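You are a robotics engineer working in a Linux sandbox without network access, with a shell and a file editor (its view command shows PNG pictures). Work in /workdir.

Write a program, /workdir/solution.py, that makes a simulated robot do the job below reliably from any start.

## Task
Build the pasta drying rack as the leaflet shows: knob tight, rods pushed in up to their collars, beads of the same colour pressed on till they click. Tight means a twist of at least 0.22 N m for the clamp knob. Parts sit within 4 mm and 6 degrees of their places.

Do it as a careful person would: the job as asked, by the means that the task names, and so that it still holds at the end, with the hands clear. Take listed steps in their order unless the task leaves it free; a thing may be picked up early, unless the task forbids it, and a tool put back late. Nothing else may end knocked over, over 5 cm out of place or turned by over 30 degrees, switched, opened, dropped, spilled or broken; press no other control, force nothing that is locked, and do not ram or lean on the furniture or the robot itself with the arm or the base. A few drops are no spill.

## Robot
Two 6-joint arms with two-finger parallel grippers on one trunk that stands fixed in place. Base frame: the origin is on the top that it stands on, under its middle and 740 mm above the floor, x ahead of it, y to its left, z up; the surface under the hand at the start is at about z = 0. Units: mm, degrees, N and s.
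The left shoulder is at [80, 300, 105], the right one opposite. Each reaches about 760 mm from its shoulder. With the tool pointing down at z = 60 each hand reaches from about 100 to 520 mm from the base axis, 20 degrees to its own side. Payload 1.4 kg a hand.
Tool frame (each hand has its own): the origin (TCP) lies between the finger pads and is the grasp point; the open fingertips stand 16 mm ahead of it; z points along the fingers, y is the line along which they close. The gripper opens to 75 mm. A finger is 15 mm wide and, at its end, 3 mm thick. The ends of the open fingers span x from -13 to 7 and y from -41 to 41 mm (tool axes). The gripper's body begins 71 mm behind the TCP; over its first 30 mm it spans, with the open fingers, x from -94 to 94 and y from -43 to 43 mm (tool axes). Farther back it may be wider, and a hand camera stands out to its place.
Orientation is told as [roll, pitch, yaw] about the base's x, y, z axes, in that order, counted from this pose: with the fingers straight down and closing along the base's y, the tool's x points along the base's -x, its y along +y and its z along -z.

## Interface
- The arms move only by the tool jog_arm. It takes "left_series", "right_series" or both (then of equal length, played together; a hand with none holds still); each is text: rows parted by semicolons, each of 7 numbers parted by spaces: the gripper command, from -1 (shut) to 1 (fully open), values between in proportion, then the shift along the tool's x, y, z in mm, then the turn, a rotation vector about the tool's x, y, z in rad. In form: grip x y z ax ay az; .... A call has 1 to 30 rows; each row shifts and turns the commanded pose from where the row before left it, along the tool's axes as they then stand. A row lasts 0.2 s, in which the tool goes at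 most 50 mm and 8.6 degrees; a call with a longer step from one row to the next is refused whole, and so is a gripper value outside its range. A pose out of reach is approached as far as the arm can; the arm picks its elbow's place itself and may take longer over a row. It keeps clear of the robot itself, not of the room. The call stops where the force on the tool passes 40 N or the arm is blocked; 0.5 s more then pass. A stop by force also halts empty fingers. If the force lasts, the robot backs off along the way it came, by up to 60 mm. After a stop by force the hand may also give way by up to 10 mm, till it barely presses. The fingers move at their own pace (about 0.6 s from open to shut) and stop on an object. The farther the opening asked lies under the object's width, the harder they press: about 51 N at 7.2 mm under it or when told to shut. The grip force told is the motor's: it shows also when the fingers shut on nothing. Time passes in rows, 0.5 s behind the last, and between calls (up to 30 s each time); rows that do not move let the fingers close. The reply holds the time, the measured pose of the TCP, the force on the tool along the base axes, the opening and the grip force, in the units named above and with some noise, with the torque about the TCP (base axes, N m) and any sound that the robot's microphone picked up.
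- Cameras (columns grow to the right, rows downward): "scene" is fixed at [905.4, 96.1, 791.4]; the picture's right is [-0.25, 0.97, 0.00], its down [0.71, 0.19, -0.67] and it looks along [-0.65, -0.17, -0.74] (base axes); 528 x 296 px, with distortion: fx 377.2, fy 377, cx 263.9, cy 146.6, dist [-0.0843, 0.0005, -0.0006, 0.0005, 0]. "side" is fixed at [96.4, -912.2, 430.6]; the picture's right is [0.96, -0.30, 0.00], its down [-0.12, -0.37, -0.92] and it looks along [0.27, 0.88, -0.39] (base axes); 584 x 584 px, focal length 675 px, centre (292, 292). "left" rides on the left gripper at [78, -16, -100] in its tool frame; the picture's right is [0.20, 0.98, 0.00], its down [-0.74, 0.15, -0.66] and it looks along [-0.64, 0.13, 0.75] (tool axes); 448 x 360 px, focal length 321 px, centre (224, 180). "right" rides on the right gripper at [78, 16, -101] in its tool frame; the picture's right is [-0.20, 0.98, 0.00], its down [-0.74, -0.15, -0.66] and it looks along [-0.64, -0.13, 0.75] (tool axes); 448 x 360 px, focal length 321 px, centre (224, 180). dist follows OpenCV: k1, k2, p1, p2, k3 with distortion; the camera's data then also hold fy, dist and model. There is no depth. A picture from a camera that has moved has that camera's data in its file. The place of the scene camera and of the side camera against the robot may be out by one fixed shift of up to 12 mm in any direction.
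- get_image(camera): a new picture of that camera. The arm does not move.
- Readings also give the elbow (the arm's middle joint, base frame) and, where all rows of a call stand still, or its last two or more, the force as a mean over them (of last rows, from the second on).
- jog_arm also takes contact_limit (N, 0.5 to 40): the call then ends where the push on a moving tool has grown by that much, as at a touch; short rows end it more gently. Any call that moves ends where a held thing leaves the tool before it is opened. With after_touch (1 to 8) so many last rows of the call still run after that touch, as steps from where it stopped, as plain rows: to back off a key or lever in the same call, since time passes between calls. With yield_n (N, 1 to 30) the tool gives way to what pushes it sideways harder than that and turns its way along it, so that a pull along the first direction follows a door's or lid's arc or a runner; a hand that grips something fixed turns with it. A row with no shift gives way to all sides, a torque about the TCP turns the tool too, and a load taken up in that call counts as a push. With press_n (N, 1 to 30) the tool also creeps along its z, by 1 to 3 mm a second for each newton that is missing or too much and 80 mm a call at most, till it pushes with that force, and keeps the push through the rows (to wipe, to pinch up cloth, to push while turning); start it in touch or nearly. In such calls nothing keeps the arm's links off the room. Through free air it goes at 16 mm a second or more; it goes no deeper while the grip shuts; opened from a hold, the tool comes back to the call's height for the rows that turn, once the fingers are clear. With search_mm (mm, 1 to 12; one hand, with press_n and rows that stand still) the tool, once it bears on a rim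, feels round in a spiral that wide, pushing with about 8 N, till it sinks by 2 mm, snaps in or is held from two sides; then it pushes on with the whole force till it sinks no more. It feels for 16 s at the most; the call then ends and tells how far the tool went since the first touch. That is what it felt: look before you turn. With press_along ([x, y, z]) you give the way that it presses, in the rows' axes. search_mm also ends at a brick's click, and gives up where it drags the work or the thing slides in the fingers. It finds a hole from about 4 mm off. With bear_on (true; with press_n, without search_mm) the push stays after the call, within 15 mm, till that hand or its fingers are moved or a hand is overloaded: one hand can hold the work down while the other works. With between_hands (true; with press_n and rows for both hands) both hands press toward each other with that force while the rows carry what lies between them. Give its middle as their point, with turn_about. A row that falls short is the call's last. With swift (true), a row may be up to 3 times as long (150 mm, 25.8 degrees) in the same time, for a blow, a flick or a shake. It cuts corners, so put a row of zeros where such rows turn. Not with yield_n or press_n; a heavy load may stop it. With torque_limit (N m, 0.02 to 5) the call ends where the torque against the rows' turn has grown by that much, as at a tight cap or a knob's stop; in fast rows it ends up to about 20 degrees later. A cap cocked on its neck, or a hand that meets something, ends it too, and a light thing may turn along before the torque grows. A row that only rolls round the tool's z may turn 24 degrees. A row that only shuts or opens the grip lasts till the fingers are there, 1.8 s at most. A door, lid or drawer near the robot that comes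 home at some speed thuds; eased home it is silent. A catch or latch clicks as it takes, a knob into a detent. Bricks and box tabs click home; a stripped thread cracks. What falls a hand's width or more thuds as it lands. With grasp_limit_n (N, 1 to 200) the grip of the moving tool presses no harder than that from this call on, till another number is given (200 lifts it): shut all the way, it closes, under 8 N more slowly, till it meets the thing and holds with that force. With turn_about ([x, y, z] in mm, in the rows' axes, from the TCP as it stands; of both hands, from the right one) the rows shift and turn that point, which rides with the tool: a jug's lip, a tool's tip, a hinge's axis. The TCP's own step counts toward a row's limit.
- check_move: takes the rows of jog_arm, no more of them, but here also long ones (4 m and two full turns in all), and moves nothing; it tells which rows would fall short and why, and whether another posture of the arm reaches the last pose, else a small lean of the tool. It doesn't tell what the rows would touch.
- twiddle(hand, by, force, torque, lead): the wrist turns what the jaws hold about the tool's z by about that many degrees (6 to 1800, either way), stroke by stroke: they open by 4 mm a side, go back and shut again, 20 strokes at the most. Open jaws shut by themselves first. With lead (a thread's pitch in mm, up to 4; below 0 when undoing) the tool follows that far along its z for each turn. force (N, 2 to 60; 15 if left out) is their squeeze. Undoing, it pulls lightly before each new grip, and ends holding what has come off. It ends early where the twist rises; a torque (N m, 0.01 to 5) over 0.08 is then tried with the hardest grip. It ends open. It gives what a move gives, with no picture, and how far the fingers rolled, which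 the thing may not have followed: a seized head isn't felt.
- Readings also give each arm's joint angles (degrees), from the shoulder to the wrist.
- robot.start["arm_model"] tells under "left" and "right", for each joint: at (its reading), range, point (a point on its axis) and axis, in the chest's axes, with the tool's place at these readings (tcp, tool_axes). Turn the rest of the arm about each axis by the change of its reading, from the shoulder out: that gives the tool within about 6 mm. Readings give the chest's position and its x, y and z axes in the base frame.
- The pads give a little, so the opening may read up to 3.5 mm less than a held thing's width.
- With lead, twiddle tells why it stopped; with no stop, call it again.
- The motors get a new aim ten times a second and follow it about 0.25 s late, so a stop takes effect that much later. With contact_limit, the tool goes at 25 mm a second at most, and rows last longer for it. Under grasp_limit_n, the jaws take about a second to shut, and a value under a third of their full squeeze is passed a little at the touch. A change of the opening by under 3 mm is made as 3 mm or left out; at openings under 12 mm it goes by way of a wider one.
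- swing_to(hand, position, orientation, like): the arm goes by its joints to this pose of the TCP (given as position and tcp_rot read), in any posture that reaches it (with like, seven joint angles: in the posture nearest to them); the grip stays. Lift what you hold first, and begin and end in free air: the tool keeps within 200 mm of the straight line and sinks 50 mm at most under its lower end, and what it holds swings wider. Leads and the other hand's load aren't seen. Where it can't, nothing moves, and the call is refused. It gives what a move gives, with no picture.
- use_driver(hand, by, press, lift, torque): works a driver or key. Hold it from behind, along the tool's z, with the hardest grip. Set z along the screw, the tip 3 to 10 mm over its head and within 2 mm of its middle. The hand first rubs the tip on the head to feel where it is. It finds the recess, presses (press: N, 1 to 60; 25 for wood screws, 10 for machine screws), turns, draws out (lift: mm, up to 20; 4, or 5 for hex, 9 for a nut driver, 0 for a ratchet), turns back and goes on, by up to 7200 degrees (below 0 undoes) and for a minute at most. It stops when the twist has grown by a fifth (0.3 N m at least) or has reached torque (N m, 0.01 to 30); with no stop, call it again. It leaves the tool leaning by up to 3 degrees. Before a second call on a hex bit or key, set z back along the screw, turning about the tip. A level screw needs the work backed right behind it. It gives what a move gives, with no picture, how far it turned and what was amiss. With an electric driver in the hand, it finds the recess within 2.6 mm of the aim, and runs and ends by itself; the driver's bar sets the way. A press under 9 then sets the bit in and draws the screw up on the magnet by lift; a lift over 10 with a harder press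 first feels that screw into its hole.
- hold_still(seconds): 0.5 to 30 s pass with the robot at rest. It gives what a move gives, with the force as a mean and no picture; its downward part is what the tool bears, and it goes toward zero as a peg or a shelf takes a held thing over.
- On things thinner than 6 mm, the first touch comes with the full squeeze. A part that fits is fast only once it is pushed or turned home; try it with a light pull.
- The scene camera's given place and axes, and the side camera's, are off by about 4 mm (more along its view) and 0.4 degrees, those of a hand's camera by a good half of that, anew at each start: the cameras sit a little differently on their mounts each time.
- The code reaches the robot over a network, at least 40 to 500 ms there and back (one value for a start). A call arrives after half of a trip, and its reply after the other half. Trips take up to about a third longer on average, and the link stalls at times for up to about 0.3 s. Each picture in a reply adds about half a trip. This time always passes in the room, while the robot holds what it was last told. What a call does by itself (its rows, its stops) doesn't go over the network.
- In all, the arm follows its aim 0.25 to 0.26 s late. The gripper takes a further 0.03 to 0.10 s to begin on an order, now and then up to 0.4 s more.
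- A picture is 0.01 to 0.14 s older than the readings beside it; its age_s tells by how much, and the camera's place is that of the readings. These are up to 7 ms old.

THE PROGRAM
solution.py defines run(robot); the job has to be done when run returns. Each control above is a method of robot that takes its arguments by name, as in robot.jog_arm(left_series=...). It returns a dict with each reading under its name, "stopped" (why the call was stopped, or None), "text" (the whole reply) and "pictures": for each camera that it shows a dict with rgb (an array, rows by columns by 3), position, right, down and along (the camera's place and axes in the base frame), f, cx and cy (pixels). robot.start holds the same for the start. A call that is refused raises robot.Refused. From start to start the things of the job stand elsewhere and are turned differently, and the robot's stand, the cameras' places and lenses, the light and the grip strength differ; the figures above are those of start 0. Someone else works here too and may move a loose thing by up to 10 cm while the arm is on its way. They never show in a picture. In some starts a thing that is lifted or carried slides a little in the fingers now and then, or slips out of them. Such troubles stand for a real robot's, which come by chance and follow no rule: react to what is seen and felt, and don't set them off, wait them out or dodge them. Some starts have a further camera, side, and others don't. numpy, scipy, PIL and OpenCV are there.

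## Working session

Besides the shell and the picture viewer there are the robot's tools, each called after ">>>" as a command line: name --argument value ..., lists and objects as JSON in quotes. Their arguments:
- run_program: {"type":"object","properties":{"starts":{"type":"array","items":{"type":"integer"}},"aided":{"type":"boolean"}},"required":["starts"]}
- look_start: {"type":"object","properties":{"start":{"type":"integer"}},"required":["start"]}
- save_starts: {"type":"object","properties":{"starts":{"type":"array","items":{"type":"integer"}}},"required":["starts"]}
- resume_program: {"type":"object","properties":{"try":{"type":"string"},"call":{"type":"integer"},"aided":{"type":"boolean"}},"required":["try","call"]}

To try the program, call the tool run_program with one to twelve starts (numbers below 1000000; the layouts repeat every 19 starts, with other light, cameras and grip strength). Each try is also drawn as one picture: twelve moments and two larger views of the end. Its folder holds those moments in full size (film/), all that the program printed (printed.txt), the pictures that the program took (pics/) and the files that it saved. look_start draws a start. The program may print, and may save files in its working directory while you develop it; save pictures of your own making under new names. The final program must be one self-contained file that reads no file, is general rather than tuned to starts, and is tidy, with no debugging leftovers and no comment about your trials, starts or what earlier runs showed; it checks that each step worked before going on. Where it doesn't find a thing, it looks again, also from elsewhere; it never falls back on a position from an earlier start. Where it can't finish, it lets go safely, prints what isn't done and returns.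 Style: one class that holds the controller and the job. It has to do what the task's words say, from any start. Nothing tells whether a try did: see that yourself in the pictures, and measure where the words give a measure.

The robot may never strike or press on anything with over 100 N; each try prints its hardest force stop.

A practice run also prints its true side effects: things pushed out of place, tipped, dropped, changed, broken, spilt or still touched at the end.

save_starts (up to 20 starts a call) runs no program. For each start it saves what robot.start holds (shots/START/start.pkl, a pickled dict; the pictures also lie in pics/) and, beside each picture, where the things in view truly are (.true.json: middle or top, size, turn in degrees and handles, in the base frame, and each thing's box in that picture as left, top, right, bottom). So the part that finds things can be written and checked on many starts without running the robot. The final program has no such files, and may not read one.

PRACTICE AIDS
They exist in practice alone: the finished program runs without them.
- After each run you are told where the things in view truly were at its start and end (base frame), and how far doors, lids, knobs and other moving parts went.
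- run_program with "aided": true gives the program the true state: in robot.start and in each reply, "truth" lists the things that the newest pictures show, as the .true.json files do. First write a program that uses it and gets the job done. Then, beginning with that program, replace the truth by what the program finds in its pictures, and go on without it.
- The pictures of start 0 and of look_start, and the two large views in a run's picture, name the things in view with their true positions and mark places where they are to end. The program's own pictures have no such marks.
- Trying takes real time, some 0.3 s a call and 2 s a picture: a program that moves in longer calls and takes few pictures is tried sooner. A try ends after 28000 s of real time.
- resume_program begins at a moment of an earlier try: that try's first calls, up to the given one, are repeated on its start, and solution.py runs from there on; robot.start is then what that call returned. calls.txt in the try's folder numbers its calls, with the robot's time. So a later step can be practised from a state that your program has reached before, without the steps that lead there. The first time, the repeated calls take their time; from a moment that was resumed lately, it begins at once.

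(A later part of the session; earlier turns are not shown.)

```bash
cd /workdir && cat src/d_arm.py src/e_see.py
```

```text
# ---------------------------------------------------------------- the arms

OTHER = {"left": "right", "right": "left"}
FULL_GAP = 75.0
SELF_GUARDS = (26.0, 18.5)  # room between a gripper and its own arm: ample, and the least that the robot allows
STIFFNESS = np.radians([80, 80, 80, 10, 10, 10])  # N m for each degree by which a joint trails its command
FRICTION = 0.2  # degrees by which a moving joint trails its command
LINK_MASSES = (1.4, 1.0, 0.45, 0.4, 0.7)
# Joint errors in degrees, by rows: fixed offset, sag for each N m, backlash, and what is new after each move.
JOINT_ERRORS = np.array([[0, -0.2, 0, 0, 0, 0], [0, 0.05, 0.12, 0.1, 0.1, 0],
                         [-0.12, -0.03, -0.02, -0.02, -0.03, -0.02], [0, 0, 0, 0, 0, 0]])
JOINT_DOUBTS = np.array([[0.8, 0.6, 1.3, 3, 3, 2.5], [0.01, 0.08, 0.15, 0.25, 0.4, 0.01], [0.05] * 6,
                         [0.05, 0.05, 0.06, 0.1, 0.1, 0.1]])


def new_arm(model, chest):
    joints = [i for i, (low, high) in enumerate(model["range"]) if high > low]
    points = np.array(model["point"])[joints] + chest
    tool = pose(np.add(model["tcp"], chest), Rotation.from_matrix(np.array(model["tool_axes"]).T).as_matrix())
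    foot = points[0] * (1, 1, 0)
    return SimpleNamespace(
        joints=joints, zero=np.array(model["at"])[joints], limits=np.array(model["range"])[joints].T, points=points,
        axes=unit(np.array(model["axis"])[joints]), tool=tool, foot=foot,
        links=[tube_shape(foot + 20 * Z, foot + 90 * Z, 48), tube_shape(points[1], points[2], 36),
               tube_shape(points[2], points[3], 40), tube_shape(points[3], points[4], 42)],
        errors=JOINT_ERRORS.copy(), shift=np.zeros(3), play=np.zeros(6), q=np.array(model["at"])[joints],
        slack=np.zeros(6), sag=np.zeros(6), push=np.zeros(6), grip=1.0, held=None, width=0.0)


def chain(arm, q):
    """The tool's pose, a point and the axis of each joint, and how each link has moved from the model."""
    T, links = np.eye(4), []
    for point, turn in zip(arm.points, arm.axes * np.radians(q - arm.zero)[:, None]):
        R = rot(turn)
        T = T @ pose(point - R @ point, R)
        links.append(T)
    links = np.array(links)
    points = np.einsum("kij,kj->ki", links[:, :3, :3], arm.points) + links[:, :3, 3]
    return T @ arm.tool, points, np.einsum("kij,kj->ki", links[:, :3, :3], arm.axes), links


def error_factors(arm, q):
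    """What the rows of the joint errors are multiplied by in this posture."""
    T, points, axes, _ = chain(arm, q)
    centres = np.vstack([(points[1:3] + points[2:4]) / 2, points[4:], points[5] + 50 * T[:3, 2]])
    weights = np.triu(np.ones((6, 5)), -1) * LINK_MASSES * 9.81e-3
    levers = weights @ centres - weights.sum(1, keepdims=True) * points
    return np.array([np.ones(6), (np.cross(levers, -Z) * axes).sum(1), arm.play, np.ones(6)])


def joint_errors(arm, q):
    return (arm.errors * error_factors(arm, q)).sum(0)


def bearing(arm, point):
    """The compass direction of a point as seen from the arm's foot."""
    return np.degrees(np.arctan2(point[1] - arm.foot[1], point[0] - arm.foot[0]))


def heading_of(T):
    return yaw_of(T @ pose(R=TOOL_DOWN))


def strain(arm, T):
    """A quick rating of a tool pose: low with level jaws and fingers that point down and away from the arm's foot."""
    if T[2, 2] > 0.3 or abs(T[2, 1]) > 0.8:
        return np.inf
    return 12 * abs(T[2, 1]) + abs(wrap(heading_of(T) - bearing(arm, T[:3, 3]))) / 30


def solve_joints(arm, T, q=None):
    """The joint angles that put the model's tool at T, found from q on; None where there are none."""
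    if q is None:
        turn = bearing(arm, apply(T, apply(inv(arm.tool), arm.points[5])))
        roll = wrap(heading_of(T) - turn)
        q = np.array([turn * arm.axes[0, 2], 10, 90, 55, 90, np.clip(roll, -110, 110) * arm.axes[5, 2]])
    for _ in range(30):
        now, points, axes, _ = chain(arm, q)
        miss = np.r_[T[:3, 3] - now[:3, 3], 200 * rotvec(T[:3, :3] @ now[:3, :3].T)]
        if miss @ miss < 1e-3:
            return q
        slopes = np.c_[np.cross(axes, now[:3, 3] - points), 200 * axes]
        step = np.degrees(np.linalg.solve(slopes @ slopes.T + 25 * np.eye(6), slopes @ miss))
        q = q + step * min(1, 25 / np.abs(step).max())
    return None


def joint_room(arm, q):
    """How many degrees the nearest joint is from its stop."""
    return -np.inf if q is None else min((q - arm.limits[0]).min(), (arm.limits[1] - q).min())


def flex(arm, q, force, twist=(0, 0, 0), point=(0, 0, 0)):
    """By how many degrees the command must lead the joints for the tool to exert a force (N) and a twist (N m)."""
    T, points, axes, _ = chain(arm, q)
    return ((np.cross(apply(T, point) - points, force) / 1000 + twist) * axes).sum(1) / STIFFNESS


def tool_reading(reply, hand):
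    turn = Rotation.from_euler("xyz", reply[hand + "_tcp_rot"], degrees=True).as_matrix()
    return pose(reply[hand + "_position"], turn @ TOOL_DOWN)


def paced(poses, pace):
    """Poses along the given ones, at most pace mm apart (a degree counts as 6 mm), starting and ending gently."""
    steps = [offset(a, b) for a, b in zip(poses, poses[1:])]
    marks = np.r_[0, np.cumsum([max(*size_of(step) * (1, 6), 1e-6) for step in steps])]
    count = 1
    while True:
        lengths = np.minimum(np.minimum(np.arange(count) + 1, count - np.arange(count)) / 3, 1)
        if lengths.sum() * pace >= marks[-1]:
            break
        count += 1
    places = np.interp(np.cumsum(lengths) / lengths.sum() * marks[-1], marks, np.arange(len(poses)))
    starts = np.minimum(places.astype(int), len(steps) - 1)
    return [blend(poses[i], poses[i + 1], place - i) for i, place in zip(starts, places)]


# ---------------------------------------------------------------- the controller and the job

MODEL_DOUBT = doubt(0.2, 0.15)
LEAST_MATCH, LEAST_WORTH = 0.45, 0.45
SURPRISE = 25.0
RACK_PLAY = doubt((1.5, 1.5, 0.2), (0.5, 0.5, 0.8))
MOST_TROUBLE, GOOD_RACK, EASIEST_RACK = 40.0, 20.0, 10.0
DRAG_FORCE, TIGHT = 4.0, 0.46
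STANDS = ("tray", "holder")
REGIONS = {"base": ((300, 0), 220), "tray": ((320, 230), 160), "holder": ((320, -300), 160), "leaflet": ((450, 0), 160)}


class RackBuilder:
    """Keeps one joint estimate of the arms' errors, the cameras and the parts, and builds the rack with it."""

    def __init__(self, robot):
        self.robot, self.random, self.swerve, self.guard = robot, np.random.default_rng(0), 0, SELF_GUARDS[0]
        self.spread, self.things, self.arms, self.fitted = np.zeros((0, 0)), {}, {}, set()
        for hand in HANDS:
            self.arms[hand] = new_arm(robot.start["arm_model"][hand], np.array(robot.start["chest position"]))
            self.arms[hand].slot = self.add_unknowns(np.diag(JOINT_DOUBTS.ravel() ** 2))
            self.arms[hand].shift_slot = self.add_unknowns(np.eye(3) * 40 ** 2)
        self.read(robot.start)
        for hand, arm in self.arms.items():
            self.expect(hand, None, arm.reading, doubt(3, 50))
            arm.command = arm.reading
            arm.mount = inv(arm.reading) @ new_view(robot.start["pictures"][hand]).T
            self.add_thing(hand + " camera", new_shape())
            self.put(hand + " camera", hand, arm.mount, doubt(2.5, 0.25))
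            self.add_thing(hand + " fingers", finger_outline())
            self.put(hand + " fingers", hand, np.eye(4), doubt(0.15, 0.1))
        self.add_thing("scene camera", new_shape())
        self.put("scene camera", None, new_view(robot.start["pictures"]["scene"]).T, doubt(9, 0.45))
        self.add_thing("mast", tube_shape((30, 0, 0), (-20, 0, 400), 45))
        self.put("mast", None, np.eye(4), doubt(0, 0))
        self.add_thing("tray", tray_shape(), 9)
        self.add_thing("holder", holder_shape(), 9)
        self.add_thing("leaflet", leaflet_shape(), 10, roughness=15)
        self.add_thing("base", base_shape(), 9)
        self.add_thing("post", post_shape(), 6)
        self.add_thing("beam", beam_shape(), 6)
        self.add_thing("disc", disc_shape())
        self.add_thing("knob", knob_shape())
        for colour in HOLES:
            self.add_thing(colour + " rod", rod_shape(colour))
            self.add_thing(colour + " bead", bead_shape(colour))

    # ------------------------------------------------------------ the estimate

    def add_unknowns(self, spread):
        first = len(self.spread)
        self.spread = block_diag(self.spread, spread)
        return slice(first, len(self.spread))

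    def add_thing(self, name, shape, step=4, roughness=1.0):
        """A search for the thing tries places a step apart; its freedom tells how it may move unnoticed."""
        self.things[name] = SimpleNamespace(shape=shape, step=step, roughness=roughness, parent=None, local=None, lost=False,
                                            freedom=np.zeros((6, 6)), slot=self.add_unknowns(np.zeros((6, 6))))

    def known(self, name):
        thing = self.things[name]
        return thing.local is not None and not thing.lost and (thing.parent not in self.things or self.known(thing.parent))

    def put(self, name, parent, local, spread):
        """Starts a thing's estimate anew, as a pose on its parent (a hand, another thing or the table)."""
        thing = self.things[name]
        thing.parent, thing.local, thing.lost = parent, local, False
        self.spread[thing.slot] = self.spread[:, thing.slot] = 0
        self.spread[thing.slot, thing.slot] = spread

    def put_lying(self, name, T, shift, turn, give=(0.3, 0.1)):
        """Starts the estimate of a thing that lies loose, with doubts about its place and its turn."""
        self.put(name, None, T, level_doubt(T, (shift, shift, give[0]), (give[1], give[1], turn)))
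        self.things[name].freedom = level_doubt(T, (30, 30, 0.3), (0.1, 0.1, 12)) * (name not in STANDS)

    def loosen(self, name, spread):
        slot = self.things[name].slot
        self.spread[slot, slot] += spread

    def place(self, name):
        """Where a hand's tool or a thing truly is."""
        if name is None:
            return np.eye(4)
        if name in self.arms:
            return self.arms[name].true
        return self.place(self.things[name].parent) @ self.things[name].local

    def motions(self, name):
        """How a hand or thing moves in the base frame with each of the unknowns."""
        slopes = np.zeros((6, len(self.spread)))
        if name in self.arms:
            slopes[:, self.arms[name].slot] = self.arms[name].slopes
            slopes[:3, self.arms[name].shift_slot] = np.eye(3)
        elif name is not None:
            slopes = self.motions(self.things[name].parent)
            slopes[:, self.things[name].slot] += adjoint(self.place(name))
        return slopes

    def slopes_between(self, frame, name):
        """How a thing moves against a frame with each of the unknowns, along its own axes."""
        return adjoint(inv(self.place(name))) @ (self.motions(name) - self.motions(frame))

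    def spread_between(self, frame, name):
        slopes = self.slopes_between(frame, name)
        return slopes @ self.spread @ slopes.T

    def refresh(self, hand):
        arm = self.arms[hand]
        factors = error_factors(arm, arm.q)
        T, points, axes, _ = chain(arm, arm.q + (arm.errors * factors).sum(0))
        twists = np.radians(np.c_[np.cross(points + arm.shift, axes), axes].T)
        arm.true = shifted(T, arm.shift)
        arm.slopes = (twists[:, None] * factors).reshape(6, -1)

    def learn(self, slopes, information, pull):
        """One Kalman step; pull is the measured difference times its information."""
        shared = self.spread @ slopes.T
        gain = shared @ np.linalg.inv(np.eye(6) + information @ slopes @ shared)
        change = gain @ pull
        self.spread = self.spread - gain @ information @ shared.T
        self.spread = (self.spread + self.spread.T) / 2
        for thing in self.things.values():
            if thing.local is not None:
                thing.local = nudge(thing.local, change[thing.slot])
        for hand, arm in self.arms.items():
            arm.errors = arm.errors + change[arm.slot].reshape(arm.errors.shape)
            arm.shift = arm.shift + change[arm.shift_slot]
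            self.refresh(hand)

    def expect(self, name, frame, local, spread):
        """Takes it as measured that a thing lies at a pose in a frame."""
        information = np.linalg.inv(spread)
        miss = offset(self.place(name), self.place(frame) @ local)
        self.learn(self.slopes_between(frame, name), information, information @ miss)

    def attach(self, name, parent):
        """From now on the thing moves with this parent."""
        thing, change = self.things[name], np.eye(len(self.spread))
        change[thing.slot] = self.slopes_between(parent, name)
        thing.parent, thing.local = parent, inv(self.place(parent)) @ self.place(name)
        self.spread = change @ self.spread @ change.T

    def note_posture(self, hand, reading, near):
        """Takes in a new reading of the tool; joints that have turned sit anew in their backlash."""
        arm = self.arms[hand]
        q = solve_joints(arm, reading, near)
        q = near if q is None else q
        turn = q - arm.q
        arm.play = np.clip(arm.play + turn / 0.15, -1, 1)
        kept = np.ones(len(self.spread))
        kept[arm.slot][-6:] = np.exp(-np.abs(turn) / 3)
        arm.errors[-1] *= kept[arm.slot][-6:]
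        self.spread *= np.outer(kept, kept)
        self.spread[arm.slot, arm.slot] += np.diag((1 - kept[arm.slot] ** 2) * JOINT_DOUBTS.ravel() ** 2)
        arm.q, arm.reading = q, reading
        self.refresh(hand)

    def read(self, reply):
        for hand, arm in self.arms.items():
            self.note_posture(hand, tool_reading(reply, hand), np.array(reply[hand + "_joint angles"])[arm.joints])
            arm.gap, arm.force = reply[hand + "_finger_gap"], np.array(reply[hand + "_force"])
        return reply

    # ------------------------------------------------------------ seeing

    def picture(self, hand):
        view = new_view(self.robot.get_image(camera=hand)["pictures"][hand])
        arm, other = self.arms[hand], OTHER[hand]
        view.camera, view.hand, view.reading, view.q = hand + " camera", hand, view.T @ inv(arm.mount), arm.q
        view.fingers, view.bodies = hand_shape(round(arm.gap), False), self.bodies(other, self.arms[other].q)
        return self.recall(view)

    def recall(self, view):
        """Sets the estimate to the posture in which a view was taken."""
        if view.hand:
            self.note_posture(view.hand, view.reading, view.q)
        view.T = self.place(view.camera)
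        return view

    def holdings(self):
        return {arm.held: hand for hand, arm in self.arms.items() if arm.held}

    def solids(self, but=()):
        return [(thing.shape, self.place(name)) for name, thing in self.things.items()
                if name not in but and self.known(name) and thing.shape.solids]

    def blockers(self, view, name):
        """All that may hide a thing in a view."""
        if not self.things[name].shape.solids:
            return [(*body, 0.7) for body in self.solids()]
        own = [(view.fingers, view.T @ inv(self.things[view.camera].local))] if view.hand else []
        return [(*body, 0.7) for body in self.solids([name]) + view.bodies + own]

    def track(self, view, name, guess=None, least=LEAST_MATCH):
        """Fits a thing near its expected pose. Tells whether it is there, or None if the view doesn't show it."""
        thing, expected, spread = self.things[name], self.place(name), self.spread_between(view.camera, name)
        blockers = self.blockers(view, name)
        starts = [expected] if guess is None else [guess, expected]
        edges = outline(view, thing.shape, starts[0], blockers)
        if len(edges.points) < 20 or np.ptp(edges.pixels, axis=0).max() < 14:
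            return None
        slopes = edge_slopes(view, expected, edges)
        blur = np.sqrt(((slopes @ spread) * slopes).sum(1).mean())
        room = 4 * spread + doubt(0.8, 0.6)
        if blur > 2.5:
            steps = self.random.multivariate_normal(np.zeros(6), spread * min(1, 8 / blur) ** 2, 5)
            starts += [nudge(starts[0], step) for step in steps]
        fit = best_fit(view, thing.shape, starts, expected, room, blockers, int(np.clip(3 + 2 * blur, 4, 12)))
        if fit and fit.match < 0.6 and name in self.holdings():
            starts = [nudge(expected, step) for step in self.random.multivariate_normal(np.zeros(6), thing.freedom, 40)]
            slid = best_fit(view, thing.shape, starts, expected, room + thing.freedom, blockers, 9)
            if slid and slid.match > max(fit.match + 0.15, 0.6) and slid.count > 0.6 * fit.count:
                fit, room = slid, room + thing.freedom
        if fit is None or fit.match < least:
            return False
        step = offset(expected, fit.T)
        noise = thing.roughness ** 2 * MODEL_DOUBT + sight_doubt(view, fit) + doubt(*0.1 * size_of(step))
        if surprise(step, spread + noise) > SURPRISE:
            if surprise(step, spread + noise + thing.freedom) < SURPRISE:
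                self.loosen(name, thing.freedom)
            else:
                noise = noise + np.outer(step, step)
        soften = np.linalg.inv(np.eye(6) + fit.information @ noise)
        pull = (fit.information + np.linalg.inv(room)) @ step
        self.learn(self.slopes_between(view.camera, name), soften @ fit.information, soften @ pull)
        view.T, thing.lost = self.place(view.camera), False
        return True

    def ground(self, point, but=None):
        """The heights on which a thing at a point of the base frame may rest: two where it is near an edge."""
        levels = []
        for name, top in (("base", BASE_TOP), ("tray", TRAY_TOP), ("holder", HOLDER_TOP)):
            if name != but and self.known(name):
                beyond = (np.abs(apply(inv(self.place(name)), point)) - self.things[name].shape.high)[:2].max()
                if beyond < -10:
                    return [top]
                levels += [top] * int(beyond < 10)
        return levels + [0.0]

    def judge(self, views, name, T, give):
        """How well the views show a thing that lies about at T, and its fit in each of them."""
        fits, shape = [], self.things[name].shape
        for view in views:
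            sway = adjoint(inv(T)) @ view.sway
            spread = sway @ self.spread @ sway.T + level_doubt(T, (6, 6, give[0]), (give[1], give[1], 400 / shape.radius))
            fits.append(fit_edges(view, shape, T, T, spread, self.blockers(view, name), 9))
        shown = [fit for fit in fits if fit]
        if not shown:
            return 0, fits
        colours = np.concatenate([fit.colours for fit in shown])
        worth = np.average([fit.match for fit in shown], weights=[fit.count for fit in shown])
        share = min(sum(fit.edges.share for fit in shown), 1)
        return worth * min(share / 0.3, 1) * share ** 0.15 * (1 - 0.5 * (1 - colours).sum() / (len(colours) + 3)), fits

    def guess_places(self, views, name, rest, centre, reach, levels, count):
        """The likeliest poses of a thing that lies in one way, on one of the levels, within reach of a centre."""
        thing, guesses = self.things[name], []
        for view, level in product(views, levels):
            if rest.level in (None, level):
                poses = [flat(0, 0, level, turn) @ rest.T for turn in rest.turns]
                guesses += [(score, T) for score, T in search_places(view, thing.shape, poses, centre, reach, thing.step)
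                            if score > 0.08 and (len(levels) == 1 or level in self.ground(apply(T, thing.shape.centre), name))]
        guesses = [T for _, T in sorted(guesses, key=lambda guess: -guess[0])[:count]]
        return guesses + [turned(T, spin(Z, turn), apply(T, thing.shape.centre)) for T in guesses[:2] for turn in rest.twins]

    def find(self, views, name, centre, reach, levels=(0,), rests=None):
        """Searches views for a thing that lies in its usual way or in one of the given ones."""
        rests = rests or rests_of(name)[:1]
        for view in views:
            view.sway = self.motions(self.recall(view).camera)
        verdicts = [(*self.judge(views, name, T, rest.give), T, rest) for rest in rests
                    for T in self.guess_places(views, name, rest, centre, reach, levels, 8 if rest is rests[0] else 4)]
        worth, fits, T, rest = max(verdicts, default=(0, None, None, None), key=lambda entry: (
            entry[0] - LEAST_WORTH - 0.015 * entry[3].give[0]) * sum(fit.count for fit in entry[1] if fit))
        if worth < LEAST_WORTH:
            return False
        sightings = sorted(((view, inv(view.T) @ fit.T, fit.match * fit.count) for view, fit in zip(views, fits) if fit),
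                           key=lambda sighting: -sighting[2])
        self.put_lying(name, T, 30, 12, rest.give)
        for view, local, _ in sightings:
            self.track(self.recall(view), name, view.T @ local)
        return True

    def behold(self, hand):
        """Takes a picture and improves the estimate by the stands that it shows."""
        view = self.picture(hand)
        for name in filter(self.known, STANDS):
            self.track(view, name)
        return view

    def look(self, hand, *names):
        """Takes a picture, follows the named things and those in the hands in it, and tells which it saw."""
        view = self.behold(hand)
        return {name: self.known(name) and self.track(view, name) for name in dict.fromkeys([*names, *self.holdings()])}
```

```bash
cd /workdir && cat src/f_move.py src/g_find.py
```

```text
    # ------------------------------------------------------------ planning

    def aim(self, hand, T, near=None):
        """The joint readings at which the tool truly is at T, or None where that is out of reach."""
        arm = self.arms[hand]
        q = solve_joints(arm, shifted(T, -arm.shift), near)
        q = None if q is None else q - joint_errors(arm, q)
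        return q if joint_room(arm, q) > 1.5 and q[2] > 12 else None

    def bodies(self, hand, q, gap=None):
        """The arm's foot and links and its gripper in a posture."""
        arm = self.arms[hand]
        T, _, _, links = chain(arm, q + joint_errors(arm, q))
        gripper = hand_shape(round(arm.gap if gap is None else gap))
        return [(shape, shifted(place, arm.shift)) for shape, place in (*zip(arm.links, links), (gripper, T))]

    def carried(self, name, hand):
        parent = self.things[name].parent
        return parent == hand or parent in self.things and self.carried(parent, hand)

    def obstacles(self, hand, but=()):
        """All that an arm must keep clear of, but for the named things; of an arm that is named the foot stays."""
        bodies = self.solids([*but, *(name for name in self.things if self.carried(name, hand))])
        return bodies + self.bodies(OTHER[hand], self.arms[OTHER[hand]].q)[:1 if OTHER[hand] in but else None]

    def load(self, hand, T):
        """What the hand holds, with the tool at T."""
        held = self.arms[hand].held
        return [(self.things[held].shape, T @ self.things[held].local)] if held else []

    def clearance(self, hand, q, obstacles, limit, gap=None, load=True):
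        """The least distance, up to the limit, of the arm and its load from the obstacles, the table and itself."""
        bodies = self.bodies(hand, q, gap)
        moving = bodies[-1:] + (self.load(hand, bodies[-1][1]) if load else [])
        T, _, _, links = chain(self.arms[hand], q)
        for own in zip(self.arms[hand].links[:2], links):
            limit = gap_between((bodies[-1][0], T), own, limit + self.guard) - self.guard
        for body in moving:
            limit = min(limit, apply(body[1], body[0].cloud)[:, 2].min())
        for body, own in product(moving[1:], bodies[:2]):
            limit = gap_between(body, own, limit)
        for body, obstacle in product(moving + bodies[1:-1], obstacles):
            limit = gap_between(body, obstacle, limit)
        return limit

    def trouble(self, hand, poses, obstacles, gap):
        """How awkward it is to take the tool through the poses: 0 with room all round, infinite if it can't be."""
        arm, postures = self.arms[hand], [None]
        for T in poses:
            postures.append(self.aim(hand, T, postures[-1]))
            if postures[-1] is None:
                return np.inf
        room = min(joint_room(arm, q) for q in postures[1:])
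        clear = min(self.clearance(hand, q, obstacles, 8, gap, False) for q in postures[1:])
        return np.inf if clear < 0.5 else max(12 - room, 0) ** 2 / 10 + (8 - clear) ** 2 / 5

    def route(self, hand, goal, margin):
        """Postures by which the arm gets to the goal posture clear of everything, or None."""
        arm, obstacles = self.arms[hand], self.obstacles(hand)
        ends = [self.clearance(hand, q, obstacles, margin) - 1.5 for q in (arm.q, goal)]
        if ends[1] < -5:
            return None
        nodes = [arm.q, goal, (arm.q + goal) / 2]
        nodes += [q - (0, lift, 0, 0, 0, 0) for q in nodes for lift in (7, 15, 28)]
        nodes += [nodes[self.random.integers(len(nodes))] + self.random.normal(size=6) * (22, 14, 14, 18, 12, 30)
                  - (0, 12, 0, 0, 0, 0) for _ in range(70)]
        nodes = nodes[:2] + [q for q in nodes[2:] if joint_room(arm, q) > 4 and 20 < q[2] < 150 and q[1] > -60]
        scale = np.array([6, 6, 5, 3, 2.5, 2])
        cost = np.linalg.norm((np.array(nodes)[:, None] - nodes) * scale, axis=2) + 40
        free, tried = set(), set()
        while len(tried) < 150:
            lengths, before = dijkstra(cost, indices=0, return_predecessors=True)
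            if not np.isfinite(lengths[1]):
                break
            way = [1]
            while way[0]:
                way.insert(0, before[way[0]])
            for a, b in zip(way, way[1:]):
                if (a, b) not in free:
                    tried.add((a, b))
                    if b > 1 and self.clearance(hand, nodes[b], obstacles, margin) < margin:
                        cost[b] = cost[:, b] = np.inf
                        break
                    steps = np.linspace(nodes[a], nodes[b], int(cost[a, b] / 16) + 2)[1:-1]
                    needs = [min(margin, *(ends[i] + 0.12 * np.linalg.norm((q - nodes[i]) * scale) for i in (0, 1)))
                             for q in steps]
                    if any(self.clearance(hand, steps[i], obstacles, margin) < needs[i]
                           for i in self.random.permutation(len(steps))):
                        cost[a, b] = cost[b, a] = np.inf
                        break
                    free.add((a, b))
            else:
                return [nodes[i] for i in way]
        return None

    # ------------------------------------------------------------ moving

    def drive(self, ways, **options):
        """Leads each hand's command through its poses; the reply also tells whether all were played."""
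        count, before = max(map(len, ways.values())), {hand: (self.arms[hand].q, self.aimed(hand)) for hand in ways}
        ways = {hand: [self.arms[hand].command, *poses, *poses[-1:] * (count - len(poses))] for hand, poses in ways.items()}
        for first in range(0, count, 30):
            parts = {hand: poses[first:first + 31] for hand, poses in ways.items()}
            series = {hand + "_series": ";".join(" ".join(f"{value:.5f}" for value in (self.arms[hand].grip, *offset(a, b)))
                                                 for a, b in zip(poses, poses[1:])) for hand, poses in parts.items()}
            reply = self.read(self.robot.jog_arm(**series, **options))
            reply["done"] = not reply["stopped"] and "out of reach" not in reply["text"]
            for hand, poses in parts.items():
                self.arms[hand].command = poses[-1] if reply["done"] else self.arms[hand].reading
            if not reply["done"]:
                break
        for hand, (q, aimed) in before.items():
            arm = self.arms[hand]
            arm.push = arm.push * reply["done"]
            arm.slack = np.where(np.abs(arm.q - q) > 0.08, FRICTION * np.sign(arm.q - q),
                                 np.clip(arm.slack + self.aimed(hand) - aimed, -FRICTION, FRICTION)) * reply["done"]
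        for name, hand in self.holdings().items():
            if self.arms[hand].gap < self.arms[hand].width - 4:
                self.lose_hold(hand, name)
        return reply

    def lose_hold(self, hand, name):
        """A part has left the jaws: it stays in its hole if it was far enough in, and else it has to be found again."""
        seat, self.arms[hand].held = SEATS[name], None
        if name in self.fitted or self.near_seat(name, seat.stays, 4):
            self.leave_in(name, 0 if seat.way[2] else self.short_of_seat(name))
        else:
            self.attach(name, None)
            self.things[name].lost = True
        need(False, f"the {name} slipped out of the fingers")

    def aimed(self, hand):
        """The joint angles that the arm is told to take."""
        arm = self.arms[hand]
        q = solve_joints(arm, arm.command, arm.q)
        return arm.q if q is None else q

    def pause(self, hand, rows=1, **options):
        return self.drive({hand: [self.arms[hand].command] * rows}, **options)

    def weigh(self, hand, share=0.6):
        """Notes how the joints sag under their command; for a tool that hangs free.

        A lead far beyond any sag means that the robot has not taken over all of the rows."""
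        arm = self.arms[hand]
        lead = self.aimed(hand) - arm.q - arm.slack - arm.push
        if np.abs(lead).max() > 3.5 and np.linalg.norm(arm.force) < 5:
            arm.command = chain(arm, arm.q + arm.sag + arm.slack + arm.push)[0]
        else:
            arm.sag = arm.sag + share * (np.clip(lead, -1.2, 1.2) - arm.sag)

    def swing(self, hand, postures):
        """Goes through postures, straight in the joints."""
        arm = self.arms[hand]
        steps = np.vstack([np.linspace(a, b, 12)[:-1] for a, b in zip(postures, postures[1:])] + postures[-1:])
        arm.push = np.zeros(6)
        reply = self.drive({hand: paced([arm.command] + [chain(arm, q)[0] for q in steps[1:]], 30 if arm.held else 45)})
        last = postures[-1] - postures[-2]
        arm.play = np.where(np.abs(last) > 1, np.sign(last), arm.play)
        arm.slack = FRICTION * arm.play
        self.refresh(hand)
        self.weigh(hand)
        return reply["done"]

    def travel(self, hand, T, margin=14.0):
        """Takes the tool to T on a free way."""
        goal = self.aim(hand, T)
        way = None if goal is None else self.route(hand, goal, margin) or self.route(hand, goal, margin / 2)
        return way is not None and self.swing(hand, way)

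    def commands(self, hand, poses, pace, force=(0, 0, 0), twist=(0, 0, 0), point=(0, 0, 0)):
        """The commands that take the tool straight through the poses in spite of the joints' friction and sag,
        and have it end pushing with a force and a twist at a point of the tool."""
        arm = self.arms[hand]
        postures = [arm.q]
        for T in paced([arm.true, *poses], pace):
            q = solve_joints(arm, shifted(T, -arm.shift), postures[-1])
            postures.append(postures[-1] if q is None else q - joint_errors(arm, q))
        slack, push, commands = arm.slack, flex(arm, postures[-1], force, twist, point), [arm.command]
        for before, q, share in zip(postures, postures[1:], np.linspace(0, 1, len(postures))[1:]):
            slack = np.clip(slack + 4 * (q - before), -FRICTION, FRICTION)
            lead = arm.sag + slack + arm.push + share * (push - arm.push)
            command = chain(arm, np.clip(q + lead, arm.limits[0] + 0.3, arm.limits[1] - 0.3))[0]
            count = int(size_of(offset(commands[-1], command))[1] / max(pace / 5, 2)) + 1
            commands += [blend(commands[-1], command, part) for part in np.linspace(0, 1, count + 1)[1:]]
        arm.push = push
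        return commands[1:]

    def move(self, hand, T, pace=15.0, force=(0, 0, 0), twist=(0, 0, 0), point=(0, 0, 0), **options):
        """Takes the tool straight to T."""
        return self.drive({hand: self.commands(hand, [T], pace, force, twist, point)}, **options)

    def settle(self, hand, goal, point=(0, 0, 0), within=1.0, tries=3, free=(0, 0, 0)):
        """Works a free tool on until a point of it is where it would be at the goal.

        A miss along the direction free counts for less."""
        for _ in range(tries):
            self.weigh(hand)
            miss = apply(self.place(hand), point) - apply(goal, point)
            if (np.linalg.norm(miss - 0.7 * (miss @ free) * np.asarray(free)) < within
                    and size_of(offset(self.place(hand), goal))[1] < 1.2 * within):
                return True
            if not self.move(hand, goal, 8)["done"]:
                break
        return False

    def set_gap(self, hand, gap, force=None):
        self.arms[hand].grip = float(np.clip(2 * gap / FULL_GAP - 1, -1, 1))
        return self.pause(hand, **({"grasp_limit_n": force} if force else {}))

    def go_see(self, hand, points, distance, toward=None, lean=10.0, row=115, extra=()):
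        """Takes the camera to where it has the points in sight, as near as may be to the wished direction.

        The arm also keeps clear of the extra bodies."""
        arm, points = self.arms[hand], np.atleast_2d(points)
        middle, mount = points.mean(0), self.things[hand + " camera"].local
        toward = self.swerve + (bearing(arm, middle) if toward is None else toward)
        sight = unit((0, (row - 180) / 321, 1))
        obstacles, failures = self.obstacles(hand), 0
        blockers = [(*body, 0) for body in obstacles if gap_between(body, (POINT, pose(middle)), 12) >= 12]
        choices = sorted(product((0, 12, -12, 25, -25, 45, -45, 70, -70), (0, 10, -10, 20, 32), (1, 1.15, 0.87, 1.35)),
                         key=lambda c: abs(c[0]) + 1.3 * abs(c[1]) + 90 * abs(c[2] - 1))
        for turn, more, scale in choices:
            R = heading(toward + turn, lean + more)
            T = pose(middle - R @ apply(mount, scale * distance * sight), R)
            q = self.aim(hand, T)
            if (q is not None and q[1] > -50 and self.clearance(hand, q, [*obstacles, *extra], 18) >= 18
                    and hidden((T @ mount)[:3, 3], points, blockers).mean() < 0.3):
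                if self.travel(hand, T):
                    return True
                failures += 1
                if failures > 3:
                    break
        return False

    def go_home(self, hand, margin, turn=-10):
        goal = self.lookout(hand, turn)
        if np.abs(goal - self.arms[hand].q).max() < 5:
            return True
        way = self.route(hand, goal, margin)
        return way is not None and self.swing(hand, way)

    def park(self, hand, turn=-10):
        """Takes a hand up and back; the other one makes way for it if need be."""
        for margin in (14, 7, 3):
            if self.go_home(hand, margin, turn) or self.go_home(OTHER[hand], margin) and self.go_home(hand, margin, turn):
                return
        need(False, f"the {hand} hand found no way back")

    def make_room(self, hand, goal=None):
        """Parks the other hand, unless it holds something; it turns away where this one's goal is on its side."""
        other = self.arms[OTHER[hand]]
        if not other.held:
            self.park(OTHER[hand], -95 if goal is not None and goal[1, 3] / other.foot[1] > 0.5 else -10)

    # ------------------------------------------------------------ finding the things

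    def lookout(self, hand, turn):
        """A posture high up and near the arm's foot, turned toward the other arm."""
        arm = self.arms[hand]
        turn *= -np.sign(arm.foot[1])
        return solve_joints(arm, pose(arm.foot + spin(Z, turn) @ (190, 0, 205), heading(turn, 11)))

    def scene_shot(self):
        """A picture of the fixed camera, and the bodies of the arms in it."""
        return (self.robot.get_image(camera="scene")["pictures"]["scene"],
                [body for hand, arm in self.arms.items() for body in self.bodies(hand, arm.q)])

    def look_round(self):
        """Lifts the hands and turns them over the table. Gives the fixed camera's view and each hand's views."""
        shots, views = [self.scene_shot()], {hand: [] for hand in HANDS}
        for hand, arm in self.arms.items():
            if arm.reading[2, 3] < 190:
                self.move(hand, pose((*arm.reading[:2, 3], 230), heading(0, 28)), 30)
            self.swing(hand, [arm.q, self.lookout(hand, -25)])
        for hand, arm in self.arms.items():
            for turn in (58, 30, 0):
                self.swing(hand, [arm.q, self.lookout(hand, turn - abs(self.swerve) / 3)])
                views[hand].append(self.picture(hand))
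                if turn == 58:
                    shots.append(self.scene_shot())
        overview = new_view(patched(shots))
        overview.camera, overview.hand, overview.bodies = "scene camera", None, []
        return overview, views

    def survey(self):
        """Finds the trays, the leaflet and the parts, and learns the arms' errors on the way."""
        overview, views = self.look_round()
        self.take_bearings(overview, views)
        for name in (*STANDS, "base"):
            self.locate(name)
        rods = self.views_of("right", self.place("holder"), ((None, 5, 0, 0), (50, 15, 0, 0), (-35, 15, 0, 0)))
        parts = self.views_of("left", self.place("tray"), ((None, 5, -30, 0), (-50, 15, 0, -40), (20, 15, 40, 0)))
        self.find_parts(rods, parts)

    def views_of(self, hand, T, ways):
        views = []
        for toward, lean, x, y in ways:
            if self.go_see(hand, apply(T, (x, y, 20)), 285, toward, lean, 140):
                views.append(self.picture(hand))
        return views

    def take_bearings(self, overview, views):
        for name in ("base", "tray", "holder"):
            self.find([overview], name, *REGIONS[name])
        for hand in HANDS:
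            names = [name for name in ("base", "tray") if self.known(name)]
            need(names, "neither the base nor the tray shows in the overview")
            for view in views[hand]:
                self.track(self.recall(view), hand + " fingers")
            tilt = pose(R=search_tilt(views[hand], [(self.things[name].shape, self.place(name)) for name in names]))
            guesses = [{name: inv(view.T @ tilt) @ self.place(name) for name in names} for view in views[hand]]
            for view, guess in zip(views[hand], guesses):
                for name in names:
                    self.track(self.recall(view), name, view.T @ guess[name], 0.6)
        both = views["left"] + views["right"]
        for name, region in REGIONS.items():
            if not self.known(name):
                self.find(both, name, *region)
        if self.known("tray"):
            self.find(views["left"], "post", self.place("tray")[:3, 3], 130, [TRAY_TOP])

    def find_parts(self, rods, parts):
        holder = self.place("holder")
        in_holder = new_rest(RESTS["rod"][0].T[2, 3], yaw_of(holder) + np.array([-3, 0, 3]))
        for colour in HOLES:
            self.find(rods, colour + " rod", holder[:3, 3], 100, [HOLDER_TOP], [in_holder])
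        for view in rods:
            self.track(self.recall(view), "holder")
        if not self.known("post"):
            self.find(parts, "post", self.place("tray")[:3, 3], 130, [TRAY_TOP])
        for name in ("beam", *(colour + " bead" for colour in HOLES), "disc", "knob"):
            self.find(parts, name, self.place("tray")[:3, 3], 140, [TRAY_TOP])
        for view in parts:
            self.track(self.recall(view), "tray")

    def search_at(self, views, name, spot, reach):
        """Searches views for a thing that lies near a spot in any way."""
        levels = {level for step in grid(*[(-reach, 0, reach)] * 2, 0) for level in self.ground(spot + step, name)}
        rests = rests_of(name)
        if name == "base" and self.things[name].local is not None:
            rests = [new_rest(0, yaw_of(self.place(name)) + np.arange(-80, 90, 10), level=0)]
        return self.find(views, name, spot, reach, sorted(levels | {0}), rests)

    def locate(self, name):
        """Searches for a thing whose place isn't known: where it was last, and from there on over the whole table."""
        thing = self.things[name]
        if self.known(name):
            return
        last = self.place(name if thing.local is not None else "tray" if self.known("tray") else "right")[:3, 3] * (1, 1, 0)
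        spots = sorted(grid(range(150, 620, 150), range(-450, 451, 150), 0), key=lambda spot: np.linalg.norm(spot - last))
        for spot in [last, *spots]:
            hands = sorted(HANDS, key=lambda hand: (bool(self.arms[hand].held), np.linalg.norm(self.arms[hand].foot - spot)))
            for hand in hands:
                self.make_room(hand)
                if self.go_see(hand, spot + 20 * Z, 320, None, 5, 130):
                    views = [self.behold(hand)]
                    if self.search_at(views, name, spot, 150) and (name not in SEATS or self.look_closer(hand, views, name)):
                        return
                    break
        need(False, f"the {name} is nowhere to be seen")

    def look_closer(self, hand, views, name):
        """Makes sure of a part that has just been found, and of how it lies, from another side."""
        thing, first = self.things[name], self.place(name)
        middle = apply(first, thing.shape.centre)
        if self.go_see(hand, middle, 190 + thing.shape.radius, bearing(self.arms[hand], middle) + 35, 15, 125):
            thing.lost = True
            return self.search_at([*views, self.behold(hand)], name, first[:3, 3], 30)
        return True
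```

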